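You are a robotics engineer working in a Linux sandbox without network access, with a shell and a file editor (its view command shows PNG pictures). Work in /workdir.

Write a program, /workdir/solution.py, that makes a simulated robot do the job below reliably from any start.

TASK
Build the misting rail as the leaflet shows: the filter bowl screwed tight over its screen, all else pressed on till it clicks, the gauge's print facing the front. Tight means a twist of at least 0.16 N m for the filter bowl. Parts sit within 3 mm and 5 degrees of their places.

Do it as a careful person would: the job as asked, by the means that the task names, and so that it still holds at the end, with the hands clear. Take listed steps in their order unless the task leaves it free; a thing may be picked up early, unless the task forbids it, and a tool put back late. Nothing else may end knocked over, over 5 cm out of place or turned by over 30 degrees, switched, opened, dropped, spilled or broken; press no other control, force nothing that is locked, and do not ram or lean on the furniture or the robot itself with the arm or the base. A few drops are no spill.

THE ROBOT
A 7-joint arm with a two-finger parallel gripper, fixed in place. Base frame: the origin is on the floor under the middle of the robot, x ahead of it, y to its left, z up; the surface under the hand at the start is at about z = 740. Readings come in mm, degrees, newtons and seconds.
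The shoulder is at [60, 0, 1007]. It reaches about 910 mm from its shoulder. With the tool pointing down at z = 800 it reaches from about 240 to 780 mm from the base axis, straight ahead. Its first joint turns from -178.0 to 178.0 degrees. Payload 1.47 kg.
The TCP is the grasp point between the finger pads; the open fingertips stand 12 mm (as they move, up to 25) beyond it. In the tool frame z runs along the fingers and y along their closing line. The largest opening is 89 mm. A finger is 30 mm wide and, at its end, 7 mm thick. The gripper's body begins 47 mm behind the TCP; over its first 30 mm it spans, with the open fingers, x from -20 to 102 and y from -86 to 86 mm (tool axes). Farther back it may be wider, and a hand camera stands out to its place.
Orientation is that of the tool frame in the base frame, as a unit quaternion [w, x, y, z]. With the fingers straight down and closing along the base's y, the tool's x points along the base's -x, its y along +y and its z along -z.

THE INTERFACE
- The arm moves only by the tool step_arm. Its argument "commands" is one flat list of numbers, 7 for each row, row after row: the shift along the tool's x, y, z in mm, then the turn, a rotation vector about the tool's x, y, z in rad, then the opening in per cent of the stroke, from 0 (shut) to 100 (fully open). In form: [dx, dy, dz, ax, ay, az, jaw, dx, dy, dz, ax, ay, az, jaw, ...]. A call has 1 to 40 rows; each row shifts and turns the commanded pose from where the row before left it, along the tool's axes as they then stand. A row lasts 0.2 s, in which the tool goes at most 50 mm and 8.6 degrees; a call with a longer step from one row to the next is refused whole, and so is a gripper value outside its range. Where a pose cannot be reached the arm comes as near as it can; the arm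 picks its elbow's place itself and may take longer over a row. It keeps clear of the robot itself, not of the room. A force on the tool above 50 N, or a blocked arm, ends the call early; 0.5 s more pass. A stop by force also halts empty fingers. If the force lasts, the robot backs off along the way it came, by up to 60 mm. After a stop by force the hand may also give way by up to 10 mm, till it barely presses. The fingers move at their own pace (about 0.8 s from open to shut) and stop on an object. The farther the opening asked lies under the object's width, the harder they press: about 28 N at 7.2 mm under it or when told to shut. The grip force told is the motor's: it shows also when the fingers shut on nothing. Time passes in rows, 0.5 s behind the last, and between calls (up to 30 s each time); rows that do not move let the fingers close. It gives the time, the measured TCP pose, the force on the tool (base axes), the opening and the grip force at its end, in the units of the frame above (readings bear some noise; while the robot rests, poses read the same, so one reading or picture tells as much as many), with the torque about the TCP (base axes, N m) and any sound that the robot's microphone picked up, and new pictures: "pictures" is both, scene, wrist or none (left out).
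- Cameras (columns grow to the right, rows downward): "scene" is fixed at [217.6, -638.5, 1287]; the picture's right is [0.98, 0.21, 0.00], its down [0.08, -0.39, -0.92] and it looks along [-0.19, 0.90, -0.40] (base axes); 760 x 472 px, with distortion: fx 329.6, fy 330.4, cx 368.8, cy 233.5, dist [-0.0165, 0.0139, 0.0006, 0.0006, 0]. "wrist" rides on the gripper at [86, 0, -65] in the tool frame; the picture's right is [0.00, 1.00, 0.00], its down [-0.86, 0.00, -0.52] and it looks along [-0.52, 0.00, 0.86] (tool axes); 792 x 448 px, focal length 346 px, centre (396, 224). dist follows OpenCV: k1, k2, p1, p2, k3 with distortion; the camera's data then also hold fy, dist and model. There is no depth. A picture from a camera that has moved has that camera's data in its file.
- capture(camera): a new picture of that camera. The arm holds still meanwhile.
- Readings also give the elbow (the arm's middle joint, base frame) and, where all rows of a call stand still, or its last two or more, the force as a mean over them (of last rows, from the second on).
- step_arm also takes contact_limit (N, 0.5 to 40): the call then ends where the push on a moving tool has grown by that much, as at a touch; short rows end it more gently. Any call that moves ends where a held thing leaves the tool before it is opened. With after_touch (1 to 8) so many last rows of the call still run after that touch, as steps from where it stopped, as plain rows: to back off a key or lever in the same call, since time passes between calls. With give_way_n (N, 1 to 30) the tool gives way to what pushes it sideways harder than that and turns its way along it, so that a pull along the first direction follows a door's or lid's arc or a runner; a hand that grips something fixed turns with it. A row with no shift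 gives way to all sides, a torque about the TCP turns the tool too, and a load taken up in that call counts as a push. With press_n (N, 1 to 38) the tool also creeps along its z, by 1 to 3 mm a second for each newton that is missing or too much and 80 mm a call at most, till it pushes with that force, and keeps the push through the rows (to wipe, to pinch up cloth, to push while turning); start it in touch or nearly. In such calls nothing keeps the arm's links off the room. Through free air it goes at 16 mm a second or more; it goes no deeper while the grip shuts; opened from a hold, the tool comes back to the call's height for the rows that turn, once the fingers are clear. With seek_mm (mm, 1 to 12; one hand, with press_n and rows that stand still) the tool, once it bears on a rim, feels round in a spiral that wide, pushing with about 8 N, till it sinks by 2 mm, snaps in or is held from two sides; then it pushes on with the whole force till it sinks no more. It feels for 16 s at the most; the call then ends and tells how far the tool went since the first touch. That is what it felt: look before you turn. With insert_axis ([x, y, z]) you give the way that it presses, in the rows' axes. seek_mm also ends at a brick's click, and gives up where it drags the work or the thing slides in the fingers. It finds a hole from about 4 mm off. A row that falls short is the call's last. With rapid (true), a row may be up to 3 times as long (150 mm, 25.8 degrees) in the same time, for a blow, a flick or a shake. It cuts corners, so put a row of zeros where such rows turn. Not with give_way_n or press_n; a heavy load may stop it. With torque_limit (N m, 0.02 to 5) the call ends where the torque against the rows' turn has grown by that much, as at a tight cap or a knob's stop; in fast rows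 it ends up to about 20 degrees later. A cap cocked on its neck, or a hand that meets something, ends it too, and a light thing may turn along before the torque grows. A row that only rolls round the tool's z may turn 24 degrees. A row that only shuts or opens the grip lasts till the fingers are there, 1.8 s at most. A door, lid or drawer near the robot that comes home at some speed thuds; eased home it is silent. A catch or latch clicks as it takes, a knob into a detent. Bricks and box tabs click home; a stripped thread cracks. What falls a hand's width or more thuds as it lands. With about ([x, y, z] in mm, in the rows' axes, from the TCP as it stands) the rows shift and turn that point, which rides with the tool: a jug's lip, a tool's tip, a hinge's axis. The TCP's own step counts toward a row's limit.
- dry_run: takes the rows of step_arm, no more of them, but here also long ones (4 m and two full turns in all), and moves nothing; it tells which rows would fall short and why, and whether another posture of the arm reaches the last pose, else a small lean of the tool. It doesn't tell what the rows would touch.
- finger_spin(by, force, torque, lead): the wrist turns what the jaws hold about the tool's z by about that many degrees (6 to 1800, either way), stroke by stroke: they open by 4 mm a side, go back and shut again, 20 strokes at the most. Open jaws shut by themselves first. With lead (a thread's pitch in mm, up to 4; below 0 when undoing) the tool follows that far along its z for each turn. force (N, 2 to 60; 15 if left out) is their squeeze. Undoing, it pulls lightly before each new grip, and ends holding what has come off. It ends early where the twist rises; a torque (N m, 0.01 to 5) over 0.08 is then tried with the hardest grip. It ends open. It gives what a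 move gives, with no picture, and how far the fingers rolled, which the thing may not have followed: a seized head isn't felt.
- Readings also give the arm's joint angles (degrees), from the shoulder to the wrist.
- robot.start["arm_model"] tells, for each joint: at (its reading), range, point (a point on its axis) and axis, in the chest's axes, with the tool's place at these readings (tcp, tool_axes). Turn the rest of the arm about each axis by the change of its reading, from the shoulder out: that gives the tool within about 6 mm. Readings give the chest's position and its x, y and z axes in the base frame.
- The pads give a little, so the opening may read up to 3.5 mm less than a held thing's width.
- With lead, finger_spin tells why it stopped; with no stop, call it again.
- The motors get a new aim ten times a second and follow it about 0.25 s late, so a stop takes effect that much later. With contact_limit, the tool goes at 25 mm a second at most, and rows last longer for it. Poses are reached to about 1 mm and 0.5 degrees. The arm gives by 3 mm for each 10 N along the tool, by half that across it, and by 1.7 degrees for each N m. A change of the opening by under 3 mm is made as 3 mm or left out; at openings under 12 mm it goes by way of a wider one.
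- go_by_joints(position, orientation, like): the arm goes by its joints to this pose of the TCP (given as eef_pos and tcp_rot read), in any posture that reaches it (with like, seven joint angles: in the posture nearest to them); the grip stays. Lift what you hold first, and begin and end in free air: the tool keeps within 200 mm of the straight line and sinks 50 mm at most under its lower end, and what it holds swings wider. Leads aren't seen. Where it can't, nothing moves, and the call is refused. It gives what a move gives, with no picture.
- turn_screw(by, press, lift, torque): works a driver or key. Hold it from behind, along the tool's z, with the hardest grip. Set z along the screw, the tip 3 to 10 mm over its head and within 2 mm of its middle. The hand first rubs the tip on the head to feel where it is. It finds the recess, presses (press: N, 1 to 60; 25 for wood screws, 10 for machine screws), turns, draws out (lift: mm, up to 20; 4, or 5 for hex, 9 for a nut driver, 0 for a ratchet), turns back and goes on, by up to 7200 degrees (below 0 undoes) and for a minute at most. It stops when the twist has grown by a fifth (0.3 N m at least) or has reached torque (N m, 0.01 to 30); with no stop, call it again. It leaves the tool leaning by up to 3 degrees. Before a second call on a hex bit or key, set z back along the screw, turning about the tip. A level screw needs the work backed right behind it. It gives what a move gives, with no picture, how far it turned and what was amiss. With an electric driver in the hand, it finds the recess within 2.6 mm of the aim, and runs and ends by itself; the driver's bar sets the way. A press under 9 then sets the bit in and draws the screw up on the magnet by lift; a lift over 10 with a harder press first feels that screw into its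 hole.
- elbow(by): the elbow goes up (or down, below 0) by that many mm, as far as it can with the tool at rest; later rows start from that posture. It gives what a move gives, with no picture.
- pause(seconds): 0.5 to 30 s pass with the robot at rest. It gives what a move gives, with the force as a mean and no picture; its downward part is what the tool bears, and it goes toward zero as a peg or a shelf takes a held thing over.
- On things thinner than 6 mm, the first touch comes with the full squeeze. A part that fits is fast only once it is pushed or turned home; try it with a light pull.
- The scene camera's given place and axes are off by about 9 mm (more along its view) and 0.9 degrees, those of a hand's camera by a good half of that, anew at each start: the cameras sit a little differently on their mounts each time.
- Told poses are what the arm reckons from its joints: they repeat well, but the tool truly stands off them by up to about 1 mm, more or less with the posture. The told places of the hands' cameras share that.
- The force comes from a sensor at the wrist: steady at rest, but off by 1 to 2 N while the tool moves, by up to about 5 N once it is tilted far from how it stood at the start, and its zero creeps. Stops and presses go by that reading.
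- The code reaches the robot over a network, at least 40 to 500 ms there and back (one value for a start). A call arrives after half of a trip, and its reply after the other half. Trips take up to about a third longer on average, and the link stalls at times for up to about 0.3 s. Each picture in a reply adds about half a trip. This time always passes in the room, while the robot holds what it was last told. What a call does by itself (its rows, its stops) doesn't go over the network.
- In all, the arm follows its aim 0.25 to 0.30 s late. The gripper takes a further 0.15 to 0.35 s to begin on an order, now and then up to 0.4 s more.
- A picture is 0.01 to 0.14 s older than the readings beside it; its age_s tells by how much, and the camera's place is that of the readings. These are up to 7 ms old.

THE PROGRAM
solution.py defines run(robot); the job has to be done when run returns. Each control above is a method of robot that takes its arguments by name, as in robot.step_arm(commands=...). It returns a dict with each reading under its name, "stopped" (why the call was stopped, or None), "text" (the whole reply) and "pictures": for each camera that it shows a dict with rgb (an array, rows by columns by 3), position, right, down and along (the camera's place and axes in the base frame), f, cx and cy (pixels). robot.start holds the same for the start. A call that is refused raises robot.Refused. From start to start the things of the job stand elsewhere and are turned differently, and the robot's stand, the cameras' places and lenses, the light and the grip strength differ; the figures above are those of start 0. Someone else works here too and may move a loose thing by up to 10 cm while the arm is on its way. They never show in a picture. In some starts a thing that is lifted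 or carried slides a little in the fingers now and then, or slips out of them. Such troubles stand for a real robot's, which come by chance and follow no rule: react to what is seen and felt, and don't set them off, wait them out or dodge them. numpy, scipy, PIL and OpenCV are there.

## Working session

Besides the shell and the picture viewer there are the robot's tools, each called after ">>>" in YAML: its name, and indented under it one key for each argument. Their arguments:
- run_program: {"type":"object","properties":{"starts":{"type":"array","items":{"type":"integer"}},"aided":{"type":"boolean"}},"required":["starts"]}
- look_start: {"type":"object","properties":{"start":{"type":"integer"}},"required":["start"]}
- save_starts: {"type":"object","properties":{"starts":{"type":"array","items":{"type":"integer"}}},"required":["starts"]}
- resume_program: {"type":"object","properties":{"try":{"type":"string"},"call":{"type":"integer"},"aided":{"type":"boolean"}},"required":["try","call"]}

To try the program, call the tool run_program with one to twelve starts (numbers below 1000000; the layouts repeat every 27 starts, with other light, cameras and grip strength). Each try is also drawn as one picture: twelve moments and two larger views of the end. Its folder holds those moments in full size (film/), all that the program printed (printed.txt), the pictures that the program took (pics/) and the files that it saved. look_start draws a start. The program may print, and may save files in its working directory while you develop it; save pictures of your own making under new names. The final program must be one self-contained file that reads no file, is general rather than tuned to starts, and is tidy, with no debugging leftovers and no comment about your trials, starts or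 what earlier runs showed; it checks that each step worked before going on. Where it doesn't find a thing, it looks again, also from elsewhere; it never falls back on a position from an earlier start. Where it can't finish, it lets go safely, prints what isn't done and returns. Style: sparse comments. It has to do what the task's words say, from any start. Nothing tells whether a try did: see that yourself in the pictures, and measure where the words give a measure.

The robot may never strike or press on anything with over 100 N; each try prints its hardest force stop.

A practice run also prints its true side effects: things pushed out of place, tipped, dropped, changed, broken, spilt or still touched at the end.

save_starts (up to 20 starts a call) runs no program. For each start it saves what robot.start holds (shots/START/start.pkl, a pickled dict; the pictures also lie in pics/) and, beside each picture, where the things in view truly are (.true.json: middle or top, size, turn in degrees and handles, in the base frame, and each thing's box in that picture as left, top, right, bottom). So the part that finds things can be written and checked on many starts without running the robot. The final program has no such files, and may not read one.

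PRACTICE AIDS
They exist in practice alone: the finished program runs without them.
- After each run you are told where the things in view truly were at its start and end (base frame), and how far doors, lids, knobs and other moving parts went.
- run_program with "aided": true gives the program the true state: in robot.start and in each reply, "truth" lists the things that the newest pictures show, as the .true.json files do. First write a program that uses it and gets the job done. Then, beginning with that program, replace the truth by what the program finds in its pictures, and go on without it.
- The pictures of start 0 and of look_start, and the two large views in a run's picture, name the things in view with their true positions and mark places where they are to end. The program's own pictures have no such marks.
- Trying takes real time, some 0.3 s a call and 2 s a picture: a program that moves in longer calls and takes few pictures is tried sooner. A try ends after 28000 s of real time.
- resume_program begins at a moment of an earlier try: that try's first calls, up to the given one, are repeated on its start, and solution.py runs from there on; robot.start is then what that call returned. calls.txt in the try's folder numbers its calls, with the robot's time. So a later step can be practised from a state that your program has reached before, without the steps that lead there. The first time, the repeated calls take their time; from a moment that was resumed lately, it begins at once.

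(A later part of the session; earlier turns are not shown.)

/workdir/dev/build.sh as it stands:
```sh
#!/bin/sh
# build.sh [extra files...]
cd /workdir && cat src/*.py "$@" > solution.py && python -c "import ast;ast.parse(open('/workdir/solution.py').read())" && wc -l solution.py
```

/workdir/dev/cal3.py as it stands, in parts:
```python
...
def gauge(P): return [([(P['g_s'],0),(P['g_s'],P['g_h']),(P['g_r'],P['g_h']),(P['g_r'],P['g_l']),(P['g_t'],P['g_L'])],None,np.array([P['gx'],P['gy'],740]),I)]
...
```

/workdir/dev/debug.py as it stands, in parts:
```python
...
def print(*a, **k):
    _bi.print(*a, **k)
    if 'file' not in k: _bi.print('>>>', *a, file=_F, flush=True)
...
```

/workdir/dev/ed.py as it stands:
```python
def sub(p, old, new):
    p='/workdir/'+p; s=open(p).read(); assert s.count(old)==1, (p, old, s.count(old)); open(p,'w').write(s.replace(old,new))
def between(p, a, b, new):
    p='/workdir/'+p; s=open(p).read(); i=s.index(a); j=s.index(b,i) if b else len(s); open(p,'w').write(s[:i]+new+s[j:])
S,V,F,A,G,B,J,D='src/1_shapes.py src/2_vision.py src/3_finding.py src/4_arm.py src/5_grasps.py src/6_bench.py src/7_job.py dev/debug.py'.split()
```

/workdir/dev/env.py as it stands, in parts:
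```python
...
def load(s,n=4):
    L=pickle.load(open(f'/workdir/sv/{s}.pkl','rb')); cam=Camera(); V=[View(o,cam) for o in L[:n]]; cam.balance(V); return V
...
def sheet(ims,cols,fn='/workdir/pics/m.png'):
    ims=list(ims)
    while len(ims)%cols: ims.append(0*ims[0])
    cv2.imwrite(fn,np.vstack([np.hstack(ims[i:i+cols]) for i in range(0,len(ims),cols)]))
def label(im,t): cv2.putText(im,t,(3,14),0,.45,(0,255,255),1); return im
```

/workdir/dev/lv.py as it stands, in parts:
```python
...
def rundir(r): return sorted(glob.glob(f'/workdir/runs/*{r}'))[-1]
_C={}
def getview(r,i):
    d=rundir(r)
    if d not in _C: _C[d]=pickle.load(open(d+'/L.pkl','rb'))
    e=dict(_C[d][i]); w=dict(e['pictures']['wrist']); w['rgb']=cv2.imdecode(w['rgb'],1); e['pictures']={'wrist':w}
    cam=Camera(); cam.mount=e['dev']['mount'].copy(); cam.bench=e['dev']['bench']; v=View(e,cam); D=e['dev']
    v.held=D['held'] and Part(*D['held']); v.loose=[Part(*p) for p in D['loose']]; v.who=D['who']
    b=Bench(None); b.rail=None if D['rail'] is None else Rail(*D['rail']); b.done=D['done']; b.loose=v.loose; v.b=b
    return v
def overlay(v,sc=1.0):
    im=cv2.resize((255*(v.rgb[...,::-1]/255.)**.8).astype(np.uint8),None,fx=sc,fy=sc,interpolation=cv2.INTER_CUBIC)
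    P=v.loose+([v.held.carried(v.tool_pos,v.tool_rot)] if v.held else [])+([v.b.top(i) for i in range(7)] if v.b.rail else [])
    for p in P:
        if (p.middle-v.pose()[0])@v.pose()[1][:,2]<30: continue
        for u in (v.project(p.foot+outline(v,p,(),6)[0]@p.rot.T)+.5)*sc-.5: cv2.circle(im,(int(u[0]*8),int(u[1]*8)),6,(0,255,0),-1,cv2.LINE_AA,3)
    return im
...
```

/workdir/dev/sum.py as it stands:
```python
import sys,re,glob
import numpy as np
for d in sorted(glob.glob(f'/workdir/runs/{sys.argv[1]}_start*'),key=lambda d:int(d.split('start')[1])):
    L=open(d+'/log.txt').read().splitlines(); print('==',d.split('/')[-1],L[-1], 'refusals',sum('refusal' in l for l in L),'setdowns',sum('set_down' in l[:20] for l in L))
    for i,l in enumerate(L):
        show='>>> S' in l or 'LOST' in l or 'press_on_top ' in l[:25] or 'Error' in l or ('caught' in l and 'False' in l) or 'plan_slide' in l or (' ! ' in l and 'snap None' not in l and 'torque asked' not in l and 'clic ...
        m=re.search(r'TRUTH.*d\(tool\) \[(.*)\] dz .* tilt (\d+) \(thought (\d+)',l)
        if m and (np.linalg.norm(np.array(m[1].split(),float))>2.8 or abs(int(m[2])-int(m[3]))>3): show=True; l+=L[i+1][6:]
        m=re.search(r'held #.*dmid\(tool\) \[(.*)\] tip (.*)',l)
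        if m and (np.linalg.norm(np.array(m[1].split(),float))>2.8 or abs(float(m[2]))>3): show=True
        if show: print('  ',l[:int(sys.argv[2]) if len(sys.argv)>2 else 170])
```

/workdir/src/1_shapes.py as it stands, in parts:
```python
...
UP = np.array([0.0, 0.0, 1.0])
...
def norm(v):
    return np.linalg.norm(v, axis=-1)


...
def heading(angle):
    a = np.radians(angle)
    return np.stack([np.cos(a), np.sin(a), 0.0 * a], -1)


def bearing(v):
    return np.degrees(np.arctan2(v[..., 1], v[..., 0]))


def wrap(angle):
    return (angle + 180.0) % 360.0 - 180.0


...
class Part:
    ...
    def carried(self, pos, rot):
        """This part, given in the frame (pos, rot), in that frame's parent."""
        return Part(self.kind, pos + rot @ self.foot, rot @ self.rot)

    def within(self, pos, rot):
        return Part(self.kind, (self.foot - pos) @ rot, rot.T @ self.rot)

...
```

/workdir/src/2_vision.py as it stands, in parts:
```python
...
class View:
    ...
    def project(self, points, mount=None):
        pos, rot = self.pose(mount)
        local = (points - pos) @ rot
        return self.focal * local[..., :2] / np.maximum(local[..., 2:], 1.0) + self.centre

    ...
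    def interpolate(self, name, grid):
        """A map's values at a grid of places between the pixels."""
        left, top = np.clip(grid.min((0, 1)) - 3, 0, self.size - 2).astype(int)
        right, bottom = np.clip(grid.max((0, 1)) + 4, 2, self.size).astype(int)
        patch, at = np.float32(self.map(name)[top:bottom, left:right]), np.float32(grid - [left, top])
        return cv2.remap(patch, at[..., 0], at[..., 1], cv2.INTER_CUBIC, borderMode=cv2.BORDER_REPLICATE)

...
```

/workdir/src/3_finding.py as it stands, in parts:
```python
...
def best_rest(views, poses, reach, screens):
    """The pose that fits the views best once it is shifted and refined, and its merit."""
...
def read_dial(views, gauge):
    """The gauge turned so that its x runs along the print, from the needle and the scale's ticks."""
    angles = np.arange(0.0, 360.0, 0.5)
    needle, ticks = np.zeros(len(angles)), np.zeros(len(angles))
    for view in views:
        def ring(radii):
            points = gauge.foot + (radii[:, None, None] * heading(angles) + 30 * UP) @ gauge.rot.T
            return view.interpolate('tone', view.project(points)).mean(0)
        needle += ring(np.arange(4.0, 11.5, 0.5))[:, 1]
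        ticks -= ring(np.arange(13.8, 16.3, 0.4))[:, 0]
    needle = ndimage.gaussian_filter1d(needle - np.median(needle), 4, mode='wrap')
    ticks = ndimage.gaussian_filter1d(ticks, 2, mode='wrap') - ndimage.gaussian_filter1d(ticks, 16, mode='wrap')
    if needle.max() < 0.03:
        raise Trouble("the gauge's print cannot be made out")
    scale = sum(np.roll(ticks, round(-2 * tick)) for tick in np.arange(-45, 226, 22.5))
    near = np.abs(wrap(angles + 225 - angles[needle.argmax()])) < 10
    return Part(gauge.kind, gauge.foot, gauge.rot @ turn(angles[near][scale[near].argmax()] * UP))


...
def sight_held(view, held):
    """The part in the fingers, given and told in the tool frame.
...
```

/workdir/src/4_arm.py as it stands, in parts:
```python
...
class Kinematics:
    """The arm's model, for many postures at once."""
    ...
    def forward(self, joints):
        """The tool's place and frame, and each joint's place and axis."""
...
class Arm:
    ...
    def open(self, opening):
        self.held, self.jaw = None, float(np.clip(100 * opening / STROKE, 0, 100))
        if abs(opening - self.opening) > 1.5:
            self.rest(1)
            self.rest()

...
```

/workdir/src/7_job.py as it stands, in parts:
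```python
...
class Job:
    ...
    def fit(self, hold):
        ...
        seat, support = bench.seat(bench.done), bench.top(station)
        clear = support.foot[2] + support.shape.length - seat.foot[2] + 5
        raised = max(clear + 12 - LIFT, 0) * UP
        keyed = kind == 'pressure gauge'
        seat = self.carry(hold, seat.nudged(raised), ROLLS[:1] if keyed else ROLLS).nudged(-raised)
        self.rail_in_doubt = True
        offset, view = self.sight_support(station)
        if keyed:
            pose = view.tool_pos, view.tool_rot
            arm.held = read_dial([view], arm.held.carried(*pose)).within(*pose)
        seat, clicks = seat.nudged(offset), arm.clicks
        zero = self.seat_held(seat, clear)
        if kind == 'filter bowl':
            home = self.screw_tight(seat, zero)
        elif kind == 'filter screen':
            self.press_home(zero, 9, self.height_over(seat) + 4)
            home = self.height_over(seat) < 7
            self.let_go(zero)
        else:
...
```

```bash
cd /workdir; python3 dev/sum.py 028 130; grep -B8 -m1 "Setback" runs/028_start19/log.txt | cut -c1-170; cat > /tmp/a1.py <<'E'
__name__='x'
exec(open('/workdir/dev/lv.py').read())
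r='028_start19'; getview(r,0); L=_C[rundir(r)]
I=[i for i,e in enumerate(L) if e['dev']['done']==3][:6]; print(I)
ims=[]
for i in I:
    v=getview(r,i); g=[p for p in v.loose if 'gauge' in p.kind]; print(i,v.who[-3:],[(t['centre'],t.get('tilt'),t['yaw']) for t in L[i]['truth'] if 'gauge' in t['name']], [p.foot for p in g])
    ims.append(label(overlay(v,.7),str(i)))
sheet(ims,3)
E
python3 /tmp/a1.py
```

```text
== 028_start17 [839] END done 12 cpu 40 refusals 3 setdowns 1
   [688] caught  -> False z 843.8 
== 028_start18 [1090] END done 12 cpu 39 refusals 4 setdowns 2
   [501]   TRUTH #34 pressure gauge d(tool) [ 1.1 -0.   7.9] dz -7.9 tilt 0 (thought 0) lean 0  held #34 m0.58 dmid(tool) [ 0.9 -0.8 
   [501]   held #34 m0.58 dmid(tool) [ 0.9 -0.8  8.3] tip -0.1
   [788]   TRUTH #45 orange nozzle d(tool) [0.5 2.3 2.6] dz -0.9 tilt 0 (thought 0) lean 60  held #45 m0.58 dmid(tool) [-0.  -0.4 -0.
   [792]   TRUTH #46 orange nozzle d(tool) [0.2 2.1 2.7] dz -1.2 tilt 0 (thought 0) lean 60  held #46 m0.58 dmid(tool) [-0.   0.2 -0.
   [962]   TRUTH #50 blue nozzle d(tool) [0.8 2.7 1. ] dz 0.6 tilt 0 (thought 0) lean 75  held #50 m0.63 dmid(tool) [-0.5  0.1 -0.5] 
   [1059]   TRUTH #54 blue nozzle d(tool) [ 3.  -0.2  0.8] dz 3.0 tilt 0 (thought 0) lean 90   held #54 m0.58 dmid(tool) [-0.   0.1 -
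== 028_start19 [846] END done 3 cpu 42 refusals 1 setdowns 8
   >>> Setback: the gauge's print cannot be made out.
   >>> Setback: the gauge's print cannot be made out.
   >>> Setback: the gauge's print cannot be made out.
   >>> Setback: the gauge's print cannot be made out.
   >>> Setback: the gauge's print cannot be made out.
   >>> Setback: the gauge's print cannot be made out.
   >>> Setback: the gauge's print cannot be made out.
== 028_start20 [1034] END done 12 cpu 65 refusals 2 setdowns 4
   [81] plan_slide (696.00) -> ([-45.   5.   0.] (orange nozzle@[551.8 264.3 750. ]/[-0.66, 0.76, 0.0]) .)  
== 028_start22 [1091] END done 12 cpu 48 refusals 3 setdowns 4
   [78] plan_slide (696.00) -> ([-50. -60.   0.] (orange nozzle@[584.8 167.4 750. ]/[0.5, 0.87, 0.0] blue nozzle@[618.5  92.6 750. ]/
   >>> Setback: the filter head is still too far.
   [210] plan_slide (696.00) -> ([  0. -20.   0.] () .)  
== 028_start23 [916] END done 12 cpu 44 refusals 2 setdowns 2
   [607]   held #40 m0.80 dmid(tool) [-2.3 -0.6  2.8] tip 1.1
[427]   bear 0.5: moved [0. 0. 0.] F [-1.5  1.7 -0.4] 0s
[441]   dial -130.0 (was 0.0)
[441] plan (pressure gauge@[111.9 575.1 740. ] pressure gauge@[459.9 237.8 776. ] ()) -> (hold(0,w40,c0.8) . . None)  
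[449] sight  -> (0.48 pressure gauge@[112.1 575.1 740. ]) #46 
[460]   shut 40.0
[466]   TRUTH #47 pressure gauge d(tool) [-0.1 -0.6 -0.1] dz 0.1 tilt 0 (thought 0) lean -0
[466]   held #47 m0.71 dmid(tool) [-0.4 -0.6 -0.3] tip 0.0
[466] sight_support  -> ([-1.   0.3  0. ] .)  
>>> Setback: the gauge's print cannot be made out.
[44, 45, 46, 47, 48, 49]
44 ['inspect_gauge', 'look_at', 'look'] [([112.0, 575.0, 755.0], 0, -130.0)] [array([111.58, 574.52, 740.  ])]
45 ['inspect_gauge', 'look_at', 'look'] [([112.0, 575.0, 755.0], 0, -130.0)] [array([111.58, 574.52, 740.  ])]
46 ['next_step', 'take', 'look'] [([112.0, 575.0, 755.0], 0, -130.0)] [array([111.93, 575.06, 740.  ])]
47 ['sight_support', 'check_held', 'look'] [([459.0, 238.0, 836.0], 0, 56.0)] []
48 ['set_down', 'check_held', 'look'] [([120.0, 577.0, 799.0], 0, 110.0)] []
49 ['locate_rail', 'look_at', 'look'] [([120.0, 577.0, 755.0], 0, 110.0)] [array([119.95, 577.17, 740.  ])]
```

View /workdir/pics/m.png

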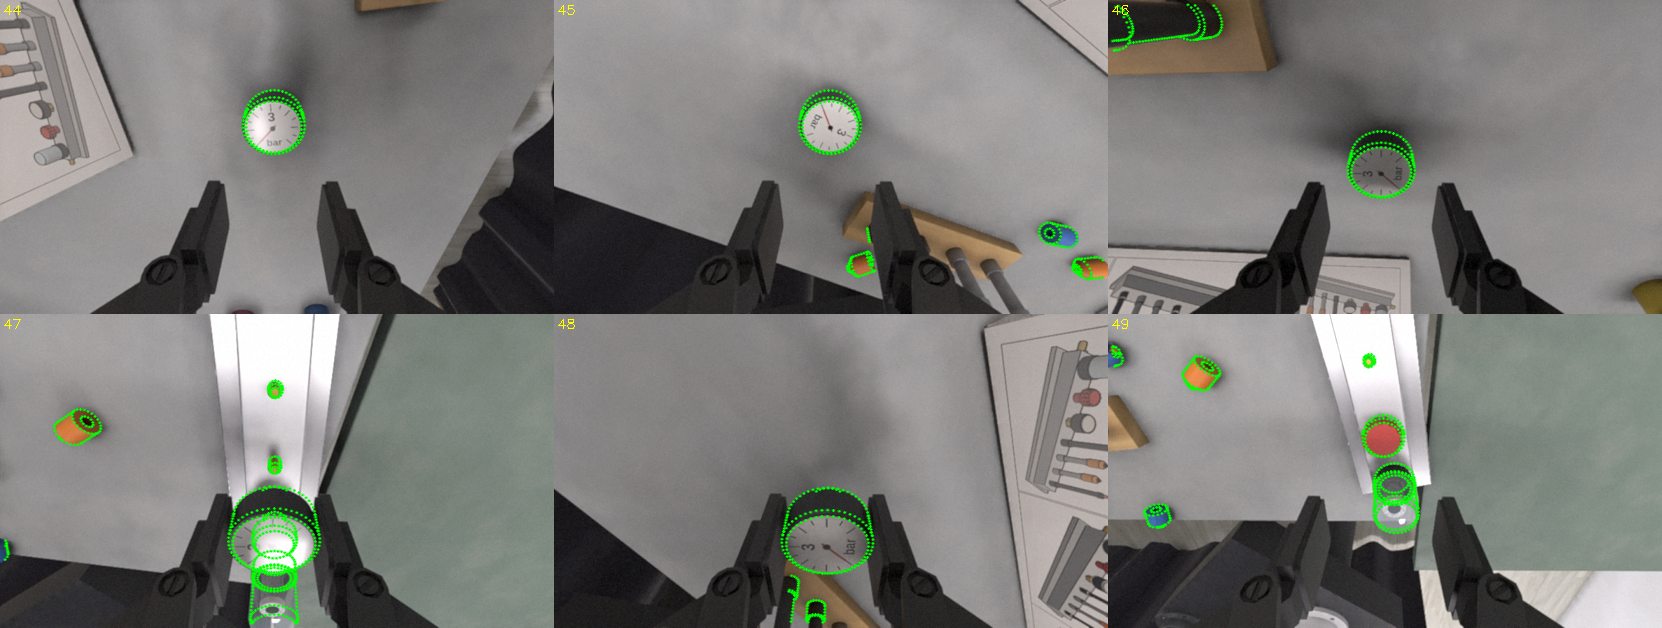

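```bash
cd /workdir; cat > /tmp/a1.py <<'E'
__name__='x'
exec(open('/workdir/dev/lv.py').read())
def stats(views,gauge):
    angles = np.arange(0.0, 360.0, 0.5); needle=np.zeros(720)
    for view in views:
        points = gauge.foot + (np.arange(4.0, 11.5, 0.5)[:, None, None] * heading(angles) + 30 * UP) @ gauge.rot.T
        needle += view.interpolate('tone', view.project(points)).mean(0)[:,1]
    needle = ndimage.gaussian_filter1d(needle - np.median(needle), 4, mode='wrap')
    return needle.max(), needle[np.abs(wrap(angles-angles[needle.argmax()]))>25].max()
for d in sorted(glob.glob('/workdir/runs/02[5-8]_*')):
    r=d.split('/')[-1]; getview(r,0); L=_C[d]; out=[]
    for i,e in enumerate(L):
        T=[t for t in e.get('truth',[]) if 'gauge' in t['name']]
        w=e['dev']['who']
        if not T or e['dev']['done']!=3 or not ('inspect_gauge' in w or 'sight_support' in w or 'take' in w): continue
        v=getview(r,i)
        if v.held: 
            if 'gauge' not in v.held.kind: continue
            g=sight_held(v,v.held).carried(v.tool_pos,v.tool_rot)
        else:
            g=[p for p in v.loose if 'gauge' in p.kind]
            if not g: continue
            g=best_rest([v],g,12,())[1]
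        if g is None: continue
        a,b=stats([v],g)
        try: err=wrap(bearing(read_dial([v],g).rot[:,0])-T[0]['yaw'])
        except Trouble: err=99
        out.append(f"{'H' if v.held else 'T' if 'inspect_gauge' not in w else 'I'} {a:.2f}/{b:.2f} {err:.0f}")
    print(r[4:],' | '.join(out[:5])); _C.clear()
E
python3 /tmp/a1.py
```

```text
start0 I 0.17/0.01 0 | I 0.40/0.02 0 | T 0.43/0.01 0 | H 0.43/0.00 -0
start1 
start2 I 0.49/0.01 1 | I 0.55/0.00 1 | T 0.63/0.02 1 | H 0.65/0.02 -0
start4 I 0.35/0.00 1 | I 0.30/0.00 0 | T 0.43/0.00 1 | H 0.42/0.00 -0
start5 I 0.32/0.01 1 | I 0.30/0.00 1 | T 0.35/0.00 1 | H 0.39/0.00 0
start6 I 0.55/0.04 -0 | I 0.57/0.03 -0 | T 0.55/0.03 -0 | H 0.53/0.02 1
start0 I 0.17/0.01 1 | I 0.40/0.02 0 | T 0.41/0.01 1 | H 0.44/0.00 -0
start1 I 0.65/0.01 -0 | I 0.84/0.01 -0 | T 0.65/0.01 0 | H 0.77/0.01 -0
start10 I 0.40/0.01 -0 | I 0.48/0.01 0 | T 0.43/0.01 0 | H 0.53/0.02 -0
start7 I 0.41/0.00 0 | I 0.34/0.00 0 | T 0.44/0.00 0 | H 0.55/0.01 0
start8 I 0.62/0.00 -1 | I 0.62/0.01 -1 | T 0.59/0.00 -0 | H 0.54/0.01 1
start9 I 0.34/0.01 0 | I 0.36/0.00 0 | T 0.38/0.01 0 | H 0.41/0.01 0
start11 I 0.37/0.01 0 | I 0.30/0.01 0 | T 0.36/0.01 1 | H 0.34/0.00 0
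start12 I 0.34/0.01 0 | I 0.37/0.01 0 | T 0.42/0.01 0 | H 0.37/0.01 -0
start13 I 0.19/0.01 -0 | I 0.23/0.00 0 | T 0.24/0.00 0 | H 0.39/0.00 1 | H 0.39/0.00 1
start14 I 0.42/0.01 1 | I 0.48/0.01 1 | T 0.45/0.01 1 | H 0.54/0.01 -0
start15 I 0.42/0.01 -0 | I 0.27/0.01 -1 | T 0.44/0.01 -0 | H 0.56/0.01 0
start16 I 0.23/0.00 0 | I 0.29/0.01 -0 | T 0.25/0.01 0 | H 0.30/0.01 1
start17 I 0.48/0.00 0 | I 0.50/0.01 0 | T 0.36/0.00 1 | H 0.59/0.01 -0
start18 I 0.19/0.00 -1 | I 0.47/0.01 -1 | T 0.39/0.01 0 | H 0.29/0.01 -0
start19 I 0.12/0.01 0 | I 0.27/0.01 0 | T 0.22/0.01 0 | H 0.01/0.00 99 | I 0.22/0.01 -1
start20 I 0.23/0.01 1 | I 0.26/0.01 1 | T 0.14/0.00 0 | H 0.31/0.01 0
start22 I 0.21/0.02 1 | I 0.38/0.01 1 | T 0.39/0.01 1 | H 0.43/0.01 -0
start23 I 0.39/0.01 -0 | I 0.35/0.01 -1 | T 0.42/0.01 -0 | H 0.37/0.00 0
```

```bash
cd /workdir; cat > /tmp/e.py <<'E'
exec(open('/workdir/dev/ed.py').read())
sub(F,"if needle.max() < 0.03:","if needle.max() < 0.08:")
sub(J,'''            pose = view.tool_pos, view.tool_rot
            arm.held = read_dial([view], arm.held.carried(*pose)).within(*pose)
''','''            # Where glare hides the print, the reading from the bench stands.
            with contextlib.suppress(Trouble):
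                pose = view.tool_pos, view.tool_rot
                arm.held = read_dial([view], arm.held.carried(*pose)).within(*pose)
''')
E
python3 /tmp/e.py; dev/build.sh dev/debug.py
```

```text
2057 solution.py
```

>>> run_program:
  starts: [19,24,25,26,3,35]
  aided: true

```text
start 19: the program ran to its end; ended at 891 s after 486 calls; force stops 0; side effects: none; picture: runs/029_start19/film.png
truly, at the start (base frame, mm): mist manifold middle [473.0, 256.0, 768.0], turned 56.0 degrees; filter screen middle [56.0, 647.0, 757.0], turned -62.0 degrees; filter bowl middle [164.0, 792.0, 767.0], turned -41.0 degrees; valve wheel middle [81.0, 798.0, 753.0], turned -42.0 degrees; pressure gauge middle [112.0, 575.0, 755.0], turned -130.0 degrees; long riser middle [127.0, 460.0, 808.0], turned -38.0 degrees; blue nozzle middle [301.0, 397.0, 750.0], turned -30.0 degrees; short riser middle [231.0, 378.0, 788.0], turned -38.0 degrees; orange nozzle middle [100.0, 401.0, 750.0], turned -167.0 degrees; short riser middle [196.0, 405.0, 788.0], turned -38.0 degrees; orange nozzle middle [341.0, 332.0, 750.0], turned 176.0 degrees; long riser middle [161.0, 433.0, 808.0], turned -38.0 degrees; blue nozzle middle [144.0, 296.0, 750.0], turned -150.0 degrees; peg strip middle [179.0, 419.0, 753.0], turned -38.0 degrees
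truly, at the end (base frame, mm): mist manifold middle [471.0, 256.0, 768.0], turned 56.0 degrees; filter screen middle [398.0, 147.0, 801.0], turned -132.0 degrees; filter bowl middle [397.0, 147.0, 804.0], turned 173.0 degrees; valve wheel middle [428.0, 192.0, 789.0], turned 135.0 degrees; pressure gauge middle [459.0, 238.0, 791.0], turned 57.0 degrees; long riser middle [558.0, 383.0, 830.0], turned -83.0 degrees; blue nozzle middle [487.0, 279.0, 885.0], turned 115.0 degrees; short riser middle [511.0, 314.0, 810.0], turned -72.0 degrees; orange nozzle middle [534.0, 349.0, 845.0], turned -44.0 degrees; short riser middle [534.0, 349.0, 810.0], turned -129.0 degrees; orange nozzle middle [511.0, 314.0, 845.0], turned -44.0 degrees; long riser middle [487.0, 279.0, 830.0], turned -83.0 degrees; blue nozzle middle [558.0, 383.0, 885.0], turned -51.0 degrees
The misting rail is built.

start 24: the program ran to its end; ended at 923 s after 537 calls; force stops 0; side effects: none; picture: runs/029_start24/film.png
truly, at the start (base frame, mm): mist manifold middle [658.0, 203.0, 768.0], turned -82.0 degrees; filter screen middle [479.0, 519.0, 757.0], turned -118.0 degrees; filter bowl middle [637.0, 546.0, 767.0], turned -112.0 degrees; valve wheel middle [598.0, 458.0, 753.0], turned -121.0 degrees; pressure gauge middle [512.0, 355.0, 755.0], turned -60.0 degrees; long riser middle [500.0, 257.0, 808.0], turned -85.0 degrees; blue nozzle middle [442.0, 151.0, 750.0], turned 176.0 degrees; short riser middle [511.0, 125.0, 788.0], turned -85.0 degrees; orange nozzle middle [488.0, 12.0, 750.0], turned -42.0 degrees; short riser middle [507.0, 169.0, 788.0], turned -85.0 degrees; orange nozzle middle [545.0, 63.0, 750.0], turned -132.0 degrees; long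 riser middle [503.0, 213.0, 808.0], turned -85.0 degrees; blue nozzle middle [756.0, 210.0, 750.0], turned -136.0 degrees; peg strip middle [505.0, 191.0, 753.0], turned -85.0 degrees
truly, at the end (base frame, mm): mist manifold middle [658.0, 203.0, 768.0], turned -81.0 degrees; filter screen middle [637.0, 333.0, 801.0], turned -121.0 degrees; filter bowl middle [638.0, 334.0, 804.0], turned -114.0 degrees; valve wheel middle [646.0, 279.0, 789.0], turned -143.0 degrees; pressure gauge middle [654.0, 225.0, 791.0], turned -82.0 degrees; long riser middle [662.0, 175.0, 830.0], turned -85.0 degrees; blue nozzle middle [662.0, 175.0, 885.0], turned -161.0 degrees; short riser middle [668.0, 134.0, 810.0], turned -87.0 degrees; orange nozzle middle [674.0, 92.0, 845.0], turned -96.0 degrees; short riser middle [674.0, 92.0, 810.0], turned -108.0 degrees; orange nozzle middle [668.0, 134.0, 845.0], turned -162.0 degrees; long riser middle [681.0, 51.0, 830.0], turned -107.0 degrees; blue nozzle middle [681.0, 51.0, 885.0], turned 151.0 degrees
The misting rail is built.

start 25: the program ran to its end; ended at 1093 s after 593 calls; force stops 0; side effects: none; picture: runs/029_start25/film.png
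truly, at the start (base frame, mm): mist manifold middle [709.0, 222.0, 768.0], turned -89.0 degrees; filter screen middle [513.0, 459.0, 757.0], turned -38.0 degrees; filter bowl middle [598.0, 408.0, 759.0], turned -129.0 degrees; valve wheel middle [456.0, 314.0, 753.0], turned 29.0 degrees; pressure gauge middle [515.0, 383.0, 755.0], turned -146.0 degrees; long riser middle [535.0, 148.0, 808.0], turned -91.0 degrees; blue nozzle middle [601.0, 228.0, 750.0], turned -98.0 degrees; short riser middle [531.0, 16.0, 788.0], turned -91.0 degrees; orange nozzle middle [458.0, 147.0, 750.0], turned 59.0 degrees; short riser middle [532.0, 60.0, 788.0], turned -91.0 degrees; orange nozzle middle [510.0, -94.0, 750.0], turned -32.0 degrees; long riser middle [534.0, 104.0, 808.0], turned -91.0 degrees; blue nozzle middle [457.0, -2.0, 750.0], turned -85.0 degrees; blue seedling pot middle [528.0, 710.0, 787.0], turned 9.0 degrees
truly, at the end (base frame, mm): mist manifold middle [678.0, 196.0, 768.0], turned -89.0 degrees; filter screen middle [675.0, 328.0, 801.0], turned -61.0 degrees; filter bowl middle [676.0, 328.0, 804.0], turned -158.0 degrees; valve wheel middle [677.0, 273.0, 789.0], turned 30.0 degrees; pressure gauge middle [678.0, 218.0, 791.0], turned -90.0 degrees; long riser middle [681.0, 42.0, 830.0], turned -99.0 degrees; blue nozzle middle [679.0, 168.0, 885.0], turned 179.0 degrees; short riser middle [680.0, 126.0, 810.0], turned -90.0 degrees; orange nozzle middle [680.0, 126.0, 845.0], turned -180.0 degrees; short riser middle [681.0, 84.0, 810.0], turned -111.0 degrees; orange nozzle middle [681.0, 84.0, 845.0], turned -78.0 degrees; long riser middle [679.0, 168.0, 830.0], turned -89.0 degrees; blue nozzle middle [681.0, 42.0, 885.0], turned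 -78.0 degrees
The misting rail is built.

start 26: the program ran to its end; ended at 948 s after 512 calls; force stops 0; side effects: none; picture: runs/029_start26/film.png
truly, at the start (base frame, mm): mist manifold middle [702.0, 55.0, 768.0], turned 94.0 degrees; filter screen middle [573.0, 524.0, 757.0], turned -111.0 degrees; filter bowl middle [662.0, 483.0, 767.0], turned -79.0 degrees; valve wheel middle [560.0, 439.0, 753.0], turned 90.0 degrees; pressure gauge middle [589.0, 303.0, 755.0], turned 19.0 degrees; long riser middle [514.0, 264.0, 808.0], turned -92.0 degrees; blue nozzle middle [511.0, -99.0, 750.0], turned 55.0 degrees; short riser middle [509.0, 132.0, 788.0], turned -92.0 degrees; orange nozzle middle [579.0, -16.0, 750.0], turned -96.0 degrees; short riser middle [511.0, 176.0, 788.0], turned -92.0 degrees; orange nozzle middle [473.0, 73.0, 750.0], turned 9.0 degrees; long riser middle [512.0, 220.0, 808.0], turned -92.0 degrees; blue nozzle middle [606.0, 44.0, 750.0], turned 86.0 degrees; peg strip middle [512.0, 198.0, 753.0], turned -92.0 degrees
truly, at the end (base frame, mm): mist manifold middle [702.0, 55.0, 768.0], turned 94.0 degrees; filter screen middle [710.0, -76.0, 801.0], turned -176.0 degrees; filter bowl middle [711.0, -77.0, 804.0], turned 10.0 degrees; valve wheel middle [707.0, -22.0, 789.0], turned 23.0 degrees; pressure gauge middle [703.0, 33.0, 791.0], turned 94.0 degrees; long riser middle [700.0, 83.0, 830.0], turned -118.0 degrees; blue nozzle middle [691.0, 209.0, 885.0], turned -165.0 degrees; short riser middle [697.0, 125.0, 810.0], turned -95.0 degrees; orange nozzle middle [697.0, 125.0, 845.0], turned -175.0 degrees; short riser middle [694.0, 167.0, 810.0], turned -118.0 degrees; orange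 nozzle middle [694.0, 167.0, 845.0], turned 170.0 degrees; long riser middle [691.0, 208.0, 830.0], turned -97.0 degrees; blue nozzle middle [700.0, 84.0, 885.0], turned -85.0 degrees
The misting rail is built.

start 3: the program ran to its end; ended at 912 s after 523 calls; force stops 0; side effects: none; picture: runs/029_start3/film.png
truly, at the start (base frame, mm): mist manifold middle [195.0, 619.0, 768.0], turned -179.0 degrees; filter screen middle [-84.0, 602.0, 757.0], turned -46.0 degrees; filter bowl middle [27.0, 459.0, 767.0], turned 33.0 degrees; valve wheel middle [84.0, 534.0, 753.0], turned -83.0 degrees; pressure gauge middle [-1.0, 526.0, 755.0], turned 97.0 degrees; long riser middle [136.0, 453.0, 808.0], turned -10.0 degrees; blue nozzle middle [429.0, 493.0, 750.0], turned 97.0 degrees; short riser middle [266.0, 432.0, 788.0], turned -10.0 degrees; orange nozzle middle [349.0, 480.0, 750.0], turned 90.0 degrees; short riser middle [223.0, 439.0, 788.0], turned -10.0 degrees; orange nozzle middle [370.0, 407.0, 750.0], turned -78.0 degrees; long riser middle [179.0, 446.0, 808.0], turned -10.0 degrees; blue nozzle middle [272.0, 532.0, 750.0], turned 64.0 degrees
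truly, at the end (base frame, mm): mist manifold middle [195.0, 619.0, 768.0], turned -179.0 degrees; filter screen middle [326.0, 620.0, 801.0], turned -85.0 degrees; filter bowl middle [327.0, 621.0, 804.0], turned 9.0 degrees; valve wheel middle [272.0, 620.0, 789.0], turned -59.0 degrees; pressure gauge middle [217.0, 619.0, 791.0], turned -179.0 degrees; long riser middle [41.0, 617.0, 830.0], turned 2.0 degrees; blue nozzle middle [167.0, 619.0, 885.0], turned -94.0 degrees; short riser middle [125.0, 618.0, 810.0], turned 10.0 degrees; orange nozzle middle [125.0, 618.0, 845.0], turned -58.0 degrees; short riser middle [83.0, 617.0, 810.0], turned -8.0 degrees; orange nozzle middle [83.0, 617.0, 845.0], turned -89.0 degrees; long riser middle [167.0, 619.0, 830.0], turned -9.0 degrees; blue nozzle middle [41.0, 617.0, 885.0], turned -56.0 degrees
Setback: the valve wheel is not where it was seen.
The misting rail is built.

start 35: the program ran to its end; ended at 1174 s after 602 calls; force stops 0; side effects: none; picture: runs/029_start35/film.png
truly, at the start (base frame, mm): mist manifold middle [271.0, 536.0, 768.0], turned 177.0 degrees; filter screen middle [-46.0, 526.0, 757.0], turned -94.0 degrees; filter bowl middle [-9.0, 656.0, 759.0], turned 101.0 degrees; valve wheel middle [87.0, 637.0, 753.0], turned 78.0 degrees; pressure gauge middle [-12.0, 388.0, 755.0], turned 14.0 degrees; long riser middle [179.0, 371.0, 808.0], turned -4.0 degrees; blue nozzle middle [482.0, 433.0, 750.0], turned -97.0 degrees; short riser middle [311.0, 362.0, 788.0], turned -4.0 degrees; orange nozzle middle [524.0, 617.0, 750.0], turned -156.0 degrees; short riser middle [267.0, 365.0, 788.0], turned -4.0 degrees; orange nozzle middle [469.0, 374.0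, 750.0], turned 78.0 degrees; long riser middle [223.0, 368.0, 808.0], turned -4.0 degrees; blue nozzle middle [544.0, 478.0, 750.0], turned -108.0 degrees; peg strip middle [245.0, 366.0, 753.0], turned -4.0 degrees; blue seedling pot middle [-210.0, 428.0, 787.0], turned 99.0 degrees; pink seedling pot middle [-225.0, 528.0, 787.0], turned 81.0 degrees
truly, at the end (base frame, mm): mist manifold middle [271.0, 535.0, 768.0], turned 176.0 degrees; filter screen middle [403.0, 526.0, 801.0], turned -139.0 degrees; filter bowl middle [403.0, 526.0, 804.0], turned -126.0 degrees; valve wheel middle [348.0, 530.0, 789.0], turned 96.0 degrees; pressure gauge middle [293.0, 534.0, 791.0], turned 176.0 degrees; long riser middle [118.0, 545.0, 830.0], turned 14.0 degrees; blue nozzle middle [244.0, 537.0, 885.0], turned -104.0 degrees; short riser middle [202.0, 540.0, 810.0], turned 13.0 degrees; orange nozzle middle [160.0, 542.0, 845.0], turned -169.0 degrees; short riser middle [160.0, 543.0, 810.0], turned -18.0 degrees; orange nozzle middle [202.0, 540.0, 845.0], turned -104.0 degrees; long riser middle [244.0, 537.0, 830.0], turned 3.0 degrees; blue nozzle middle [118.0, 545.0, 885.0], turned 166.0 degrees; peg strip middle [245.0, 366.0, 753.0], turned -4.0 degrees; blue seedling pot middle [-210.0, 428.0, 787.0], turned 99.0 degrees; pink seedling pot middle [-225.0, 528.0, 787.0], turned 81.0 degrees
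Setback: the filter screen is not where it was seen.
The misting rail is built.
```

```bash
cd /workdir; python3 dev/sum.py 029 130 | grep -v TRUTH; grep -B3 -A3 "Setback" runs/029_start35/log.txt | cut -c1-170; grep -h "spin\|screw_tight" runs/029_start35/log.txt | cut -c1-90;  python3 - <<'E'
import glob,re
for f in sorted(glob.glob('/workdir/runs/02[6-9]*/log.txt')):
    t=open(f).read(); print(f[14:-8][4:], re.findall(r'screw_tight  -> (\S+ \S+)',t), re.findall(r"z (\S+) -> (\S+) clock",t), end=' ; ')
E
grep -h "torque asked" runs/029_start35/log.txt | head -2
```

```text
== 029_start3 [912] END done 12 cpu 50 refusals 1 setdowns 2
   >>> Setback: the valve wheel is not where it was seen.
== 029_start19 [891] END done 12 cpu 43 refusals 0 setdowns 1
== 029_start24 [923] END done 12 cpu 44 refusals 3 setdowns 2
   [708]   held #44 m0.50 dmid(tool) [-2.1  0.  -2. ] tip -0.0
== 029_start25 [1093] END done 12 cpu 52 refusals 4 setdowns 2
   [151] plan_slide (696.00) -> ([-30. -35.   0.] () .)  
== 029_start26 [948] END done 12 cpu 43 refusals 1 setdowns 1
   [806]   held #46 m0.80 dmid(tool) [-2.5 -0.3  3.5] tip -12.3
   [826] caught  -> False z 881.0 
   [843] caught  -> False z 882.2 
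== 029_start35 [1174] END done 12 cpu 51 refusals 11 setdowns 3
   >>> Setback: the filter screen is not where it was seen.
   [1166]    ! None stopped in row 1: the arm was blocked (arm near the robot's body); the commanded pose is now the measured one
   [1168]    ! None stopped in row 1: the arm was blocked (arm near the robot's body); the commanded pose is now the measured one
   [1171]    ! None stopped in row 1: the arm was blocked (arm near the robot's body); the commanded pose is now the measured one
[96] survey () -> None rail [268.8 537.2 176.4] mount [-2.7 -0.4 -2.3  0.4 -0.3 -0.4] lf 2 spots 1064 missing [] 19s
[96] plan (filter screen@[-45.9 527.8 740. ] filter screen@[403.6 528.7 784. ] ()) -> (hold(0,w19,c0.5) . . None)  
[105] sight  -> (0.17 filter screen@[-37.8 543.1 740. ]) #19 
>>> Setback: the filter screen is not where it was seen.
[127] adopt  -> None [] 2s
[127] plan (filter screen@[  7.9 570.1 740. ] filter screen@[403.6 528.7 784. ] ()) -> (hold(0,w19,c0.5) . . None)  
[141] sight  -> (0.52 filter screen@[  8.1 570.3 740. ]) #23 
[394]   spin {'force': 15, 'by': 700, 'torque': 0.22, 'lead': 2.0} z 819.9 -> 816.5 clock:
[441]   spin {'force': 15, 'by': 700, 'torque': 0.22, 'lead': 2.0} z 816.5 -> 814.5 clock:
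[446] screw_tight  -> True 814.7 
start0 ['True 817.3'] [('820.2', '818.0'), ('818.0', '817.0')] ; start1 ['True 819.0'] [('821.8', '819.2'), ('819.2', '819.2')] ; start10 ['True 817.5'] [('821.5', '818.8'), ('818.8', '817.5')] ; start7 ['True 810.9'] [('820.6', '813.7'), ('813.7', '811.2')] ; start8 ['True 815.3'] [('821.2', '817.5'), ('817.5', '815.6')] ; start9 ['True 817.9'] [('821.0', '818.4'), ('818.4', '817.9')] ; start11 ['True 816.0'] [('820.8', '817.8'), ('817.8', '816.2')] ; start12 ['True 817.4'] [('821.3', '818.0'), ('818.0', '817.1')] ; start13 ['True 818.0'] [('821.4', '818.4'), ('818.4', '817.5')] ; start14 ['True 817.2'] [('820.9', '817.9'), ('817.9', '817.4')] ; start15 ['True 815.2'] [('820.9', '817.3'), ('817.3', '815.7')] ; start16 ['True 816.4'] [('821.4', '817.7'), ('817.7', '816.7')] ; start17 ['True 816.7'] [('821.6', '817.6'), ('817.6', '816.9')] ; start18 ['True 813.5'] [('820.4', '816.0'), ('816.0', '813.6')] ; start19 ['True 815.6'] [('822.1', '817.3'), ('817.3', '815.6')] ; start20 ['True 815.6'] [('821.0', '817.6'), ('817.6', '815.7')] ; start22 ['True 819.0'] [('823.6', '820.1'), ('820.1', '818.5')] ; start23 ['True 815.7'] [('821.1', '816.1'), ('816.1', '815.8')] ; start19 ['True 814.9'] [('820.9', '816.7'), ('816.7', '814.9')] ; start24 ['True 816.6'] [('821.0', '817.7'), ('817.7', '816.4')] ; start25 ['True 817.7'] [('822.1', '819.0'), ('819.0', '817.9')] ; start26 ['True 815.8'] [('820.7', '817.6'), ('817.6', '815.8')] ; start3 ['True 815.7'] [('820.7', '816.9'), ('816.9', '816.0')] ; start35 ['True 814.7'] [('819.9', '816.5'), ('816.5', '814.5')] ; [441]    ! None the twist at the wrist rose to the torque asked for
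```

```bash
cd /workdir; cat > /tmp/a3.py <<'E'
exec(open('/workdir/dev/env.py').read())
import re
st=pickle.load(open('/workdir/shots/0/start.pkl','rb')); kin=Kinematics(st)
rows=[]
for f in sorted(glob.glob('/workdir/runs/02[6-9]*/log.txt')):
    for l in open(f):
        if 'refusal' in l:
            m=re.findall(r'\[([^\]]*)\]',l); a,b=np.array(m[-2].split(),float),np.array(m[-1].split(),float)
            J=np.linspace(a,b,15); p,R,P,ax=kin.forward(J); w=P[:,5]
            rows.append((f[18:-8],m[0],l.split('go_by_joints')[1][:14],a.round(),b.round(),'rw %.0f %.0f'%(norm(w[0,:2]),norm(w[-1,:2])),'zw %.0f'%w[-1,2],'d %.0f'%norm(p[0]-p[-1])))
print(len(rows)); np.set_printoptions(formatter={'float':lambda x:'%4.0f'%x})
for r in rows[::3]+rows[-5:]: print(*r)
E
python3 /tmp/a3.py
```

```text
70
start0 1078  it found no w [  15   22   -6  119  -16   29 -124] [  -5   12   26  128   -1  -33   -4] rw 492 447 zw 1081 d 324
start10 287  it found no w [  53   44   -8   82  -29   59  -70] [  26    1   -5  151    2  -32   -1] rw 605 344 zw 1034 d 265
start10 1041  it found no w [ -21   64   21   81    4  -22  -25] [ -18   38    8   67   26   73   89] rw 612 632 zw 1188 d 214
start8 737  it found no w [  50   34   -1   87  -14   87  -25] [  70  -11    1  148  -19  -17   15] rw 582 313 zw 1110 d 348
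start8 964  it found no w [  40   29    4  108   14   32  130] [  29   21   15  111   66   86 -132] rw 525 505 zw 1093 d 294
start8 1119  it found no w [ 107   48    4   74  -60  109  133] [ 111   30    3   61  -71  126  103] rw 567 517 zw 1303 d 293
start9 941  it found no w [ -21   10    5  134   25   35   84] [   4    5   19  136   -3  -36    0] rw 427 409 zw 1080 d 456
start11 930  it found no w [  -7   -4    0  154   30   23  105] [  60   22  -44  146    5  -56   14] rw 331 369 zw 973 d 301
start12 1058  it found no w [  -8    8    4  136   25   36   81] [  43   25  -31  140    4  -55   11] rw 417 397 zw 962 d 241
start13 936  it found no w [  12   20   -6  121  -18   31 -114] [  19   14  -24  125   -1  -32    6] rw 483 463 zw 1080 d 309
start15 631  it found no w [  -2    3   -3  146  -33   19 -149] [  90   26  -75  156    2  -55   26] rw 370 322 zw 988 d 257
start16 704  it found no w [   7  -14   -2  152  -24   40  -92] [   9   12   11  153   14  -61   -6] rw 326 331 zw 971 d 233
start17 600  it found no w [  41  -21  -13  133   -9    7    4] [  10   24   19  141    2  -44  -10] rw 349 388 zw 948 d 293
start18 858  it found no w [  26   -6   -1  150    5   46  109] [ -35   24   24   90   75  103 -112] rw 342 563 zw 1204 d 439
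start19 98  it found no w [  93  -28    2  136    2   42   -1] [ 125  -28    0  136    0   42    0] rw 259 228 zw 1263 d 233
start22 375  it found no w [   9    0   12  150   81   12   78] [ -18   18   10  117   47   85 -140] rw 348 496 zw 1081 d 89
start23 657  it found no w [  20   25   14  114   26   16  130] [ -47   -6   35  151  -31  -30   23] rw 506 342 zw 1063 d 397
start24 692  it found no w [  -4    5    2  120   10   67   34] [ -25   50   19   58   56  102 -110] rw 464 662 zw 1139 d 247
start25 835  it found no w [  -4   14   -3  126  -12   45   33] [ -37   33   26   77   72  102 -107] rw 459 604 zw 1198 d 410
start26 895  it found no w [  -3   17   -4  122  -16   50  -52] [  64    8  -43  145    8  -46    2] rw 477 374 zw 1030 d 370
start35 267  it found no w [ 126   20  -29  146    3  -42   10] [ 124   40  -28  141    1  -56   21] rw 311 314 zw 879 d 89
start35 931  it found no w [ 108   33    0   92  -77  108  127] [ 120   51  -17   90  -64   95  139] rw 512 522 zw 942 d 160
start35 1103  it found no w [ 107   45    4   74  -61  111  130] [ 118   49  -13   76  -51  103  130] rw 565 564 zw 1040 d 39
start35 1170  it found no w [ 109   38    4   68  -67  119  117] [ 110   16    6   95  -60  119  126] rw 552 456 zw 1222 d 109
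start35 1086  it found no w [  43   24   -2   67    8   76  149] [ 118   45  -14   75  -52  105  126] rw 557 562 zw 1077 d 449
start35 1103  it found no w [ 107   45    4   74  -61  111  130] [ 118   49  -13   76  -51  103  130] rw 565 564 zw 1040 d 39
start35 1157  it found no w [ 107   48    3   75  -60  108  134] [ 112   29    2   63  -71  125  104] rw 565 515 zw 1298 d 293
start35 1167  it found no w [ 109   38    4   68  -67  119  117] [ 112    3    9   98  -62  128  117] rw 552 389 zw 1313 d 214
start35 1170  it found no w [ 109   38    4   68  -67  119  117] [ 110   16    6   95  -60  119  126] rw 552 456 zw 1222 d 109
```

```bash
cd /workdir; cat > /tmp/a3.py <<'E'
exec(open('/workdir/dev/env.py').read())
st=pickle.load(open('/workdir/shots/0/start.pkl','rb')); kin=Kinematics(st); print(kin.limits.T)
J=[]
for f in sorted(glob.glob('/workdir/runs/02[5-9]*/L.pkl')):
    J+=[e['joint angles'] for e in pickle.load(open(f,'rb'))]
J=np.array(J); print(J.min(0),J.max(0)); K=J[np.argsort(-J[:,5])]; print(K[:40:3].round())
E
python3 /tmp/a3.py
```

```text
[[-175. -116. -175.   -3. -175.  -95. -175.]
 [ 175.  118.  175.  181.  175.  178.  175.]]
[ -62.   -39.3  -72.7   38.  -111.9  -77.1 -167.8] [175.3  76.4  58.9 168.8 109.5 125.2 155.5]
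[[ 102.   55.   -0.   61.  -45.  125.  138.]
 [ -31.   57.   13.   72.   55.  116. -132.]
 [  85.   48.  -10.   75.  -46.  112.  135.]
 [ 107.   48.    4.   75.  -60.  109.  134.]
 [  83.   44.  -10.   83.  -47.  108.  136.]
 [ -15.   56.   14.   63.   49.  107. -126.]
 [   6.   63.   15.   55.   49.  106. -124.]
 [ 106.   50.    3.   90.  -74.  105.  142.]
 [ 107.   50.    1.   89.  -74.  105.  142.]
 [  61.   65.   -0.   41.   -9.  102.  -20.]
 [ -32.   63.   19.   64.   62.  100. -124.]
 [ -37.   60.   19.   68.   63.   99. -126.]
 [ -21.   55.   11.   72.   32.   98. -140.]
 [  84.   40.  -11.   96.  -52.   96.  140.]]
```

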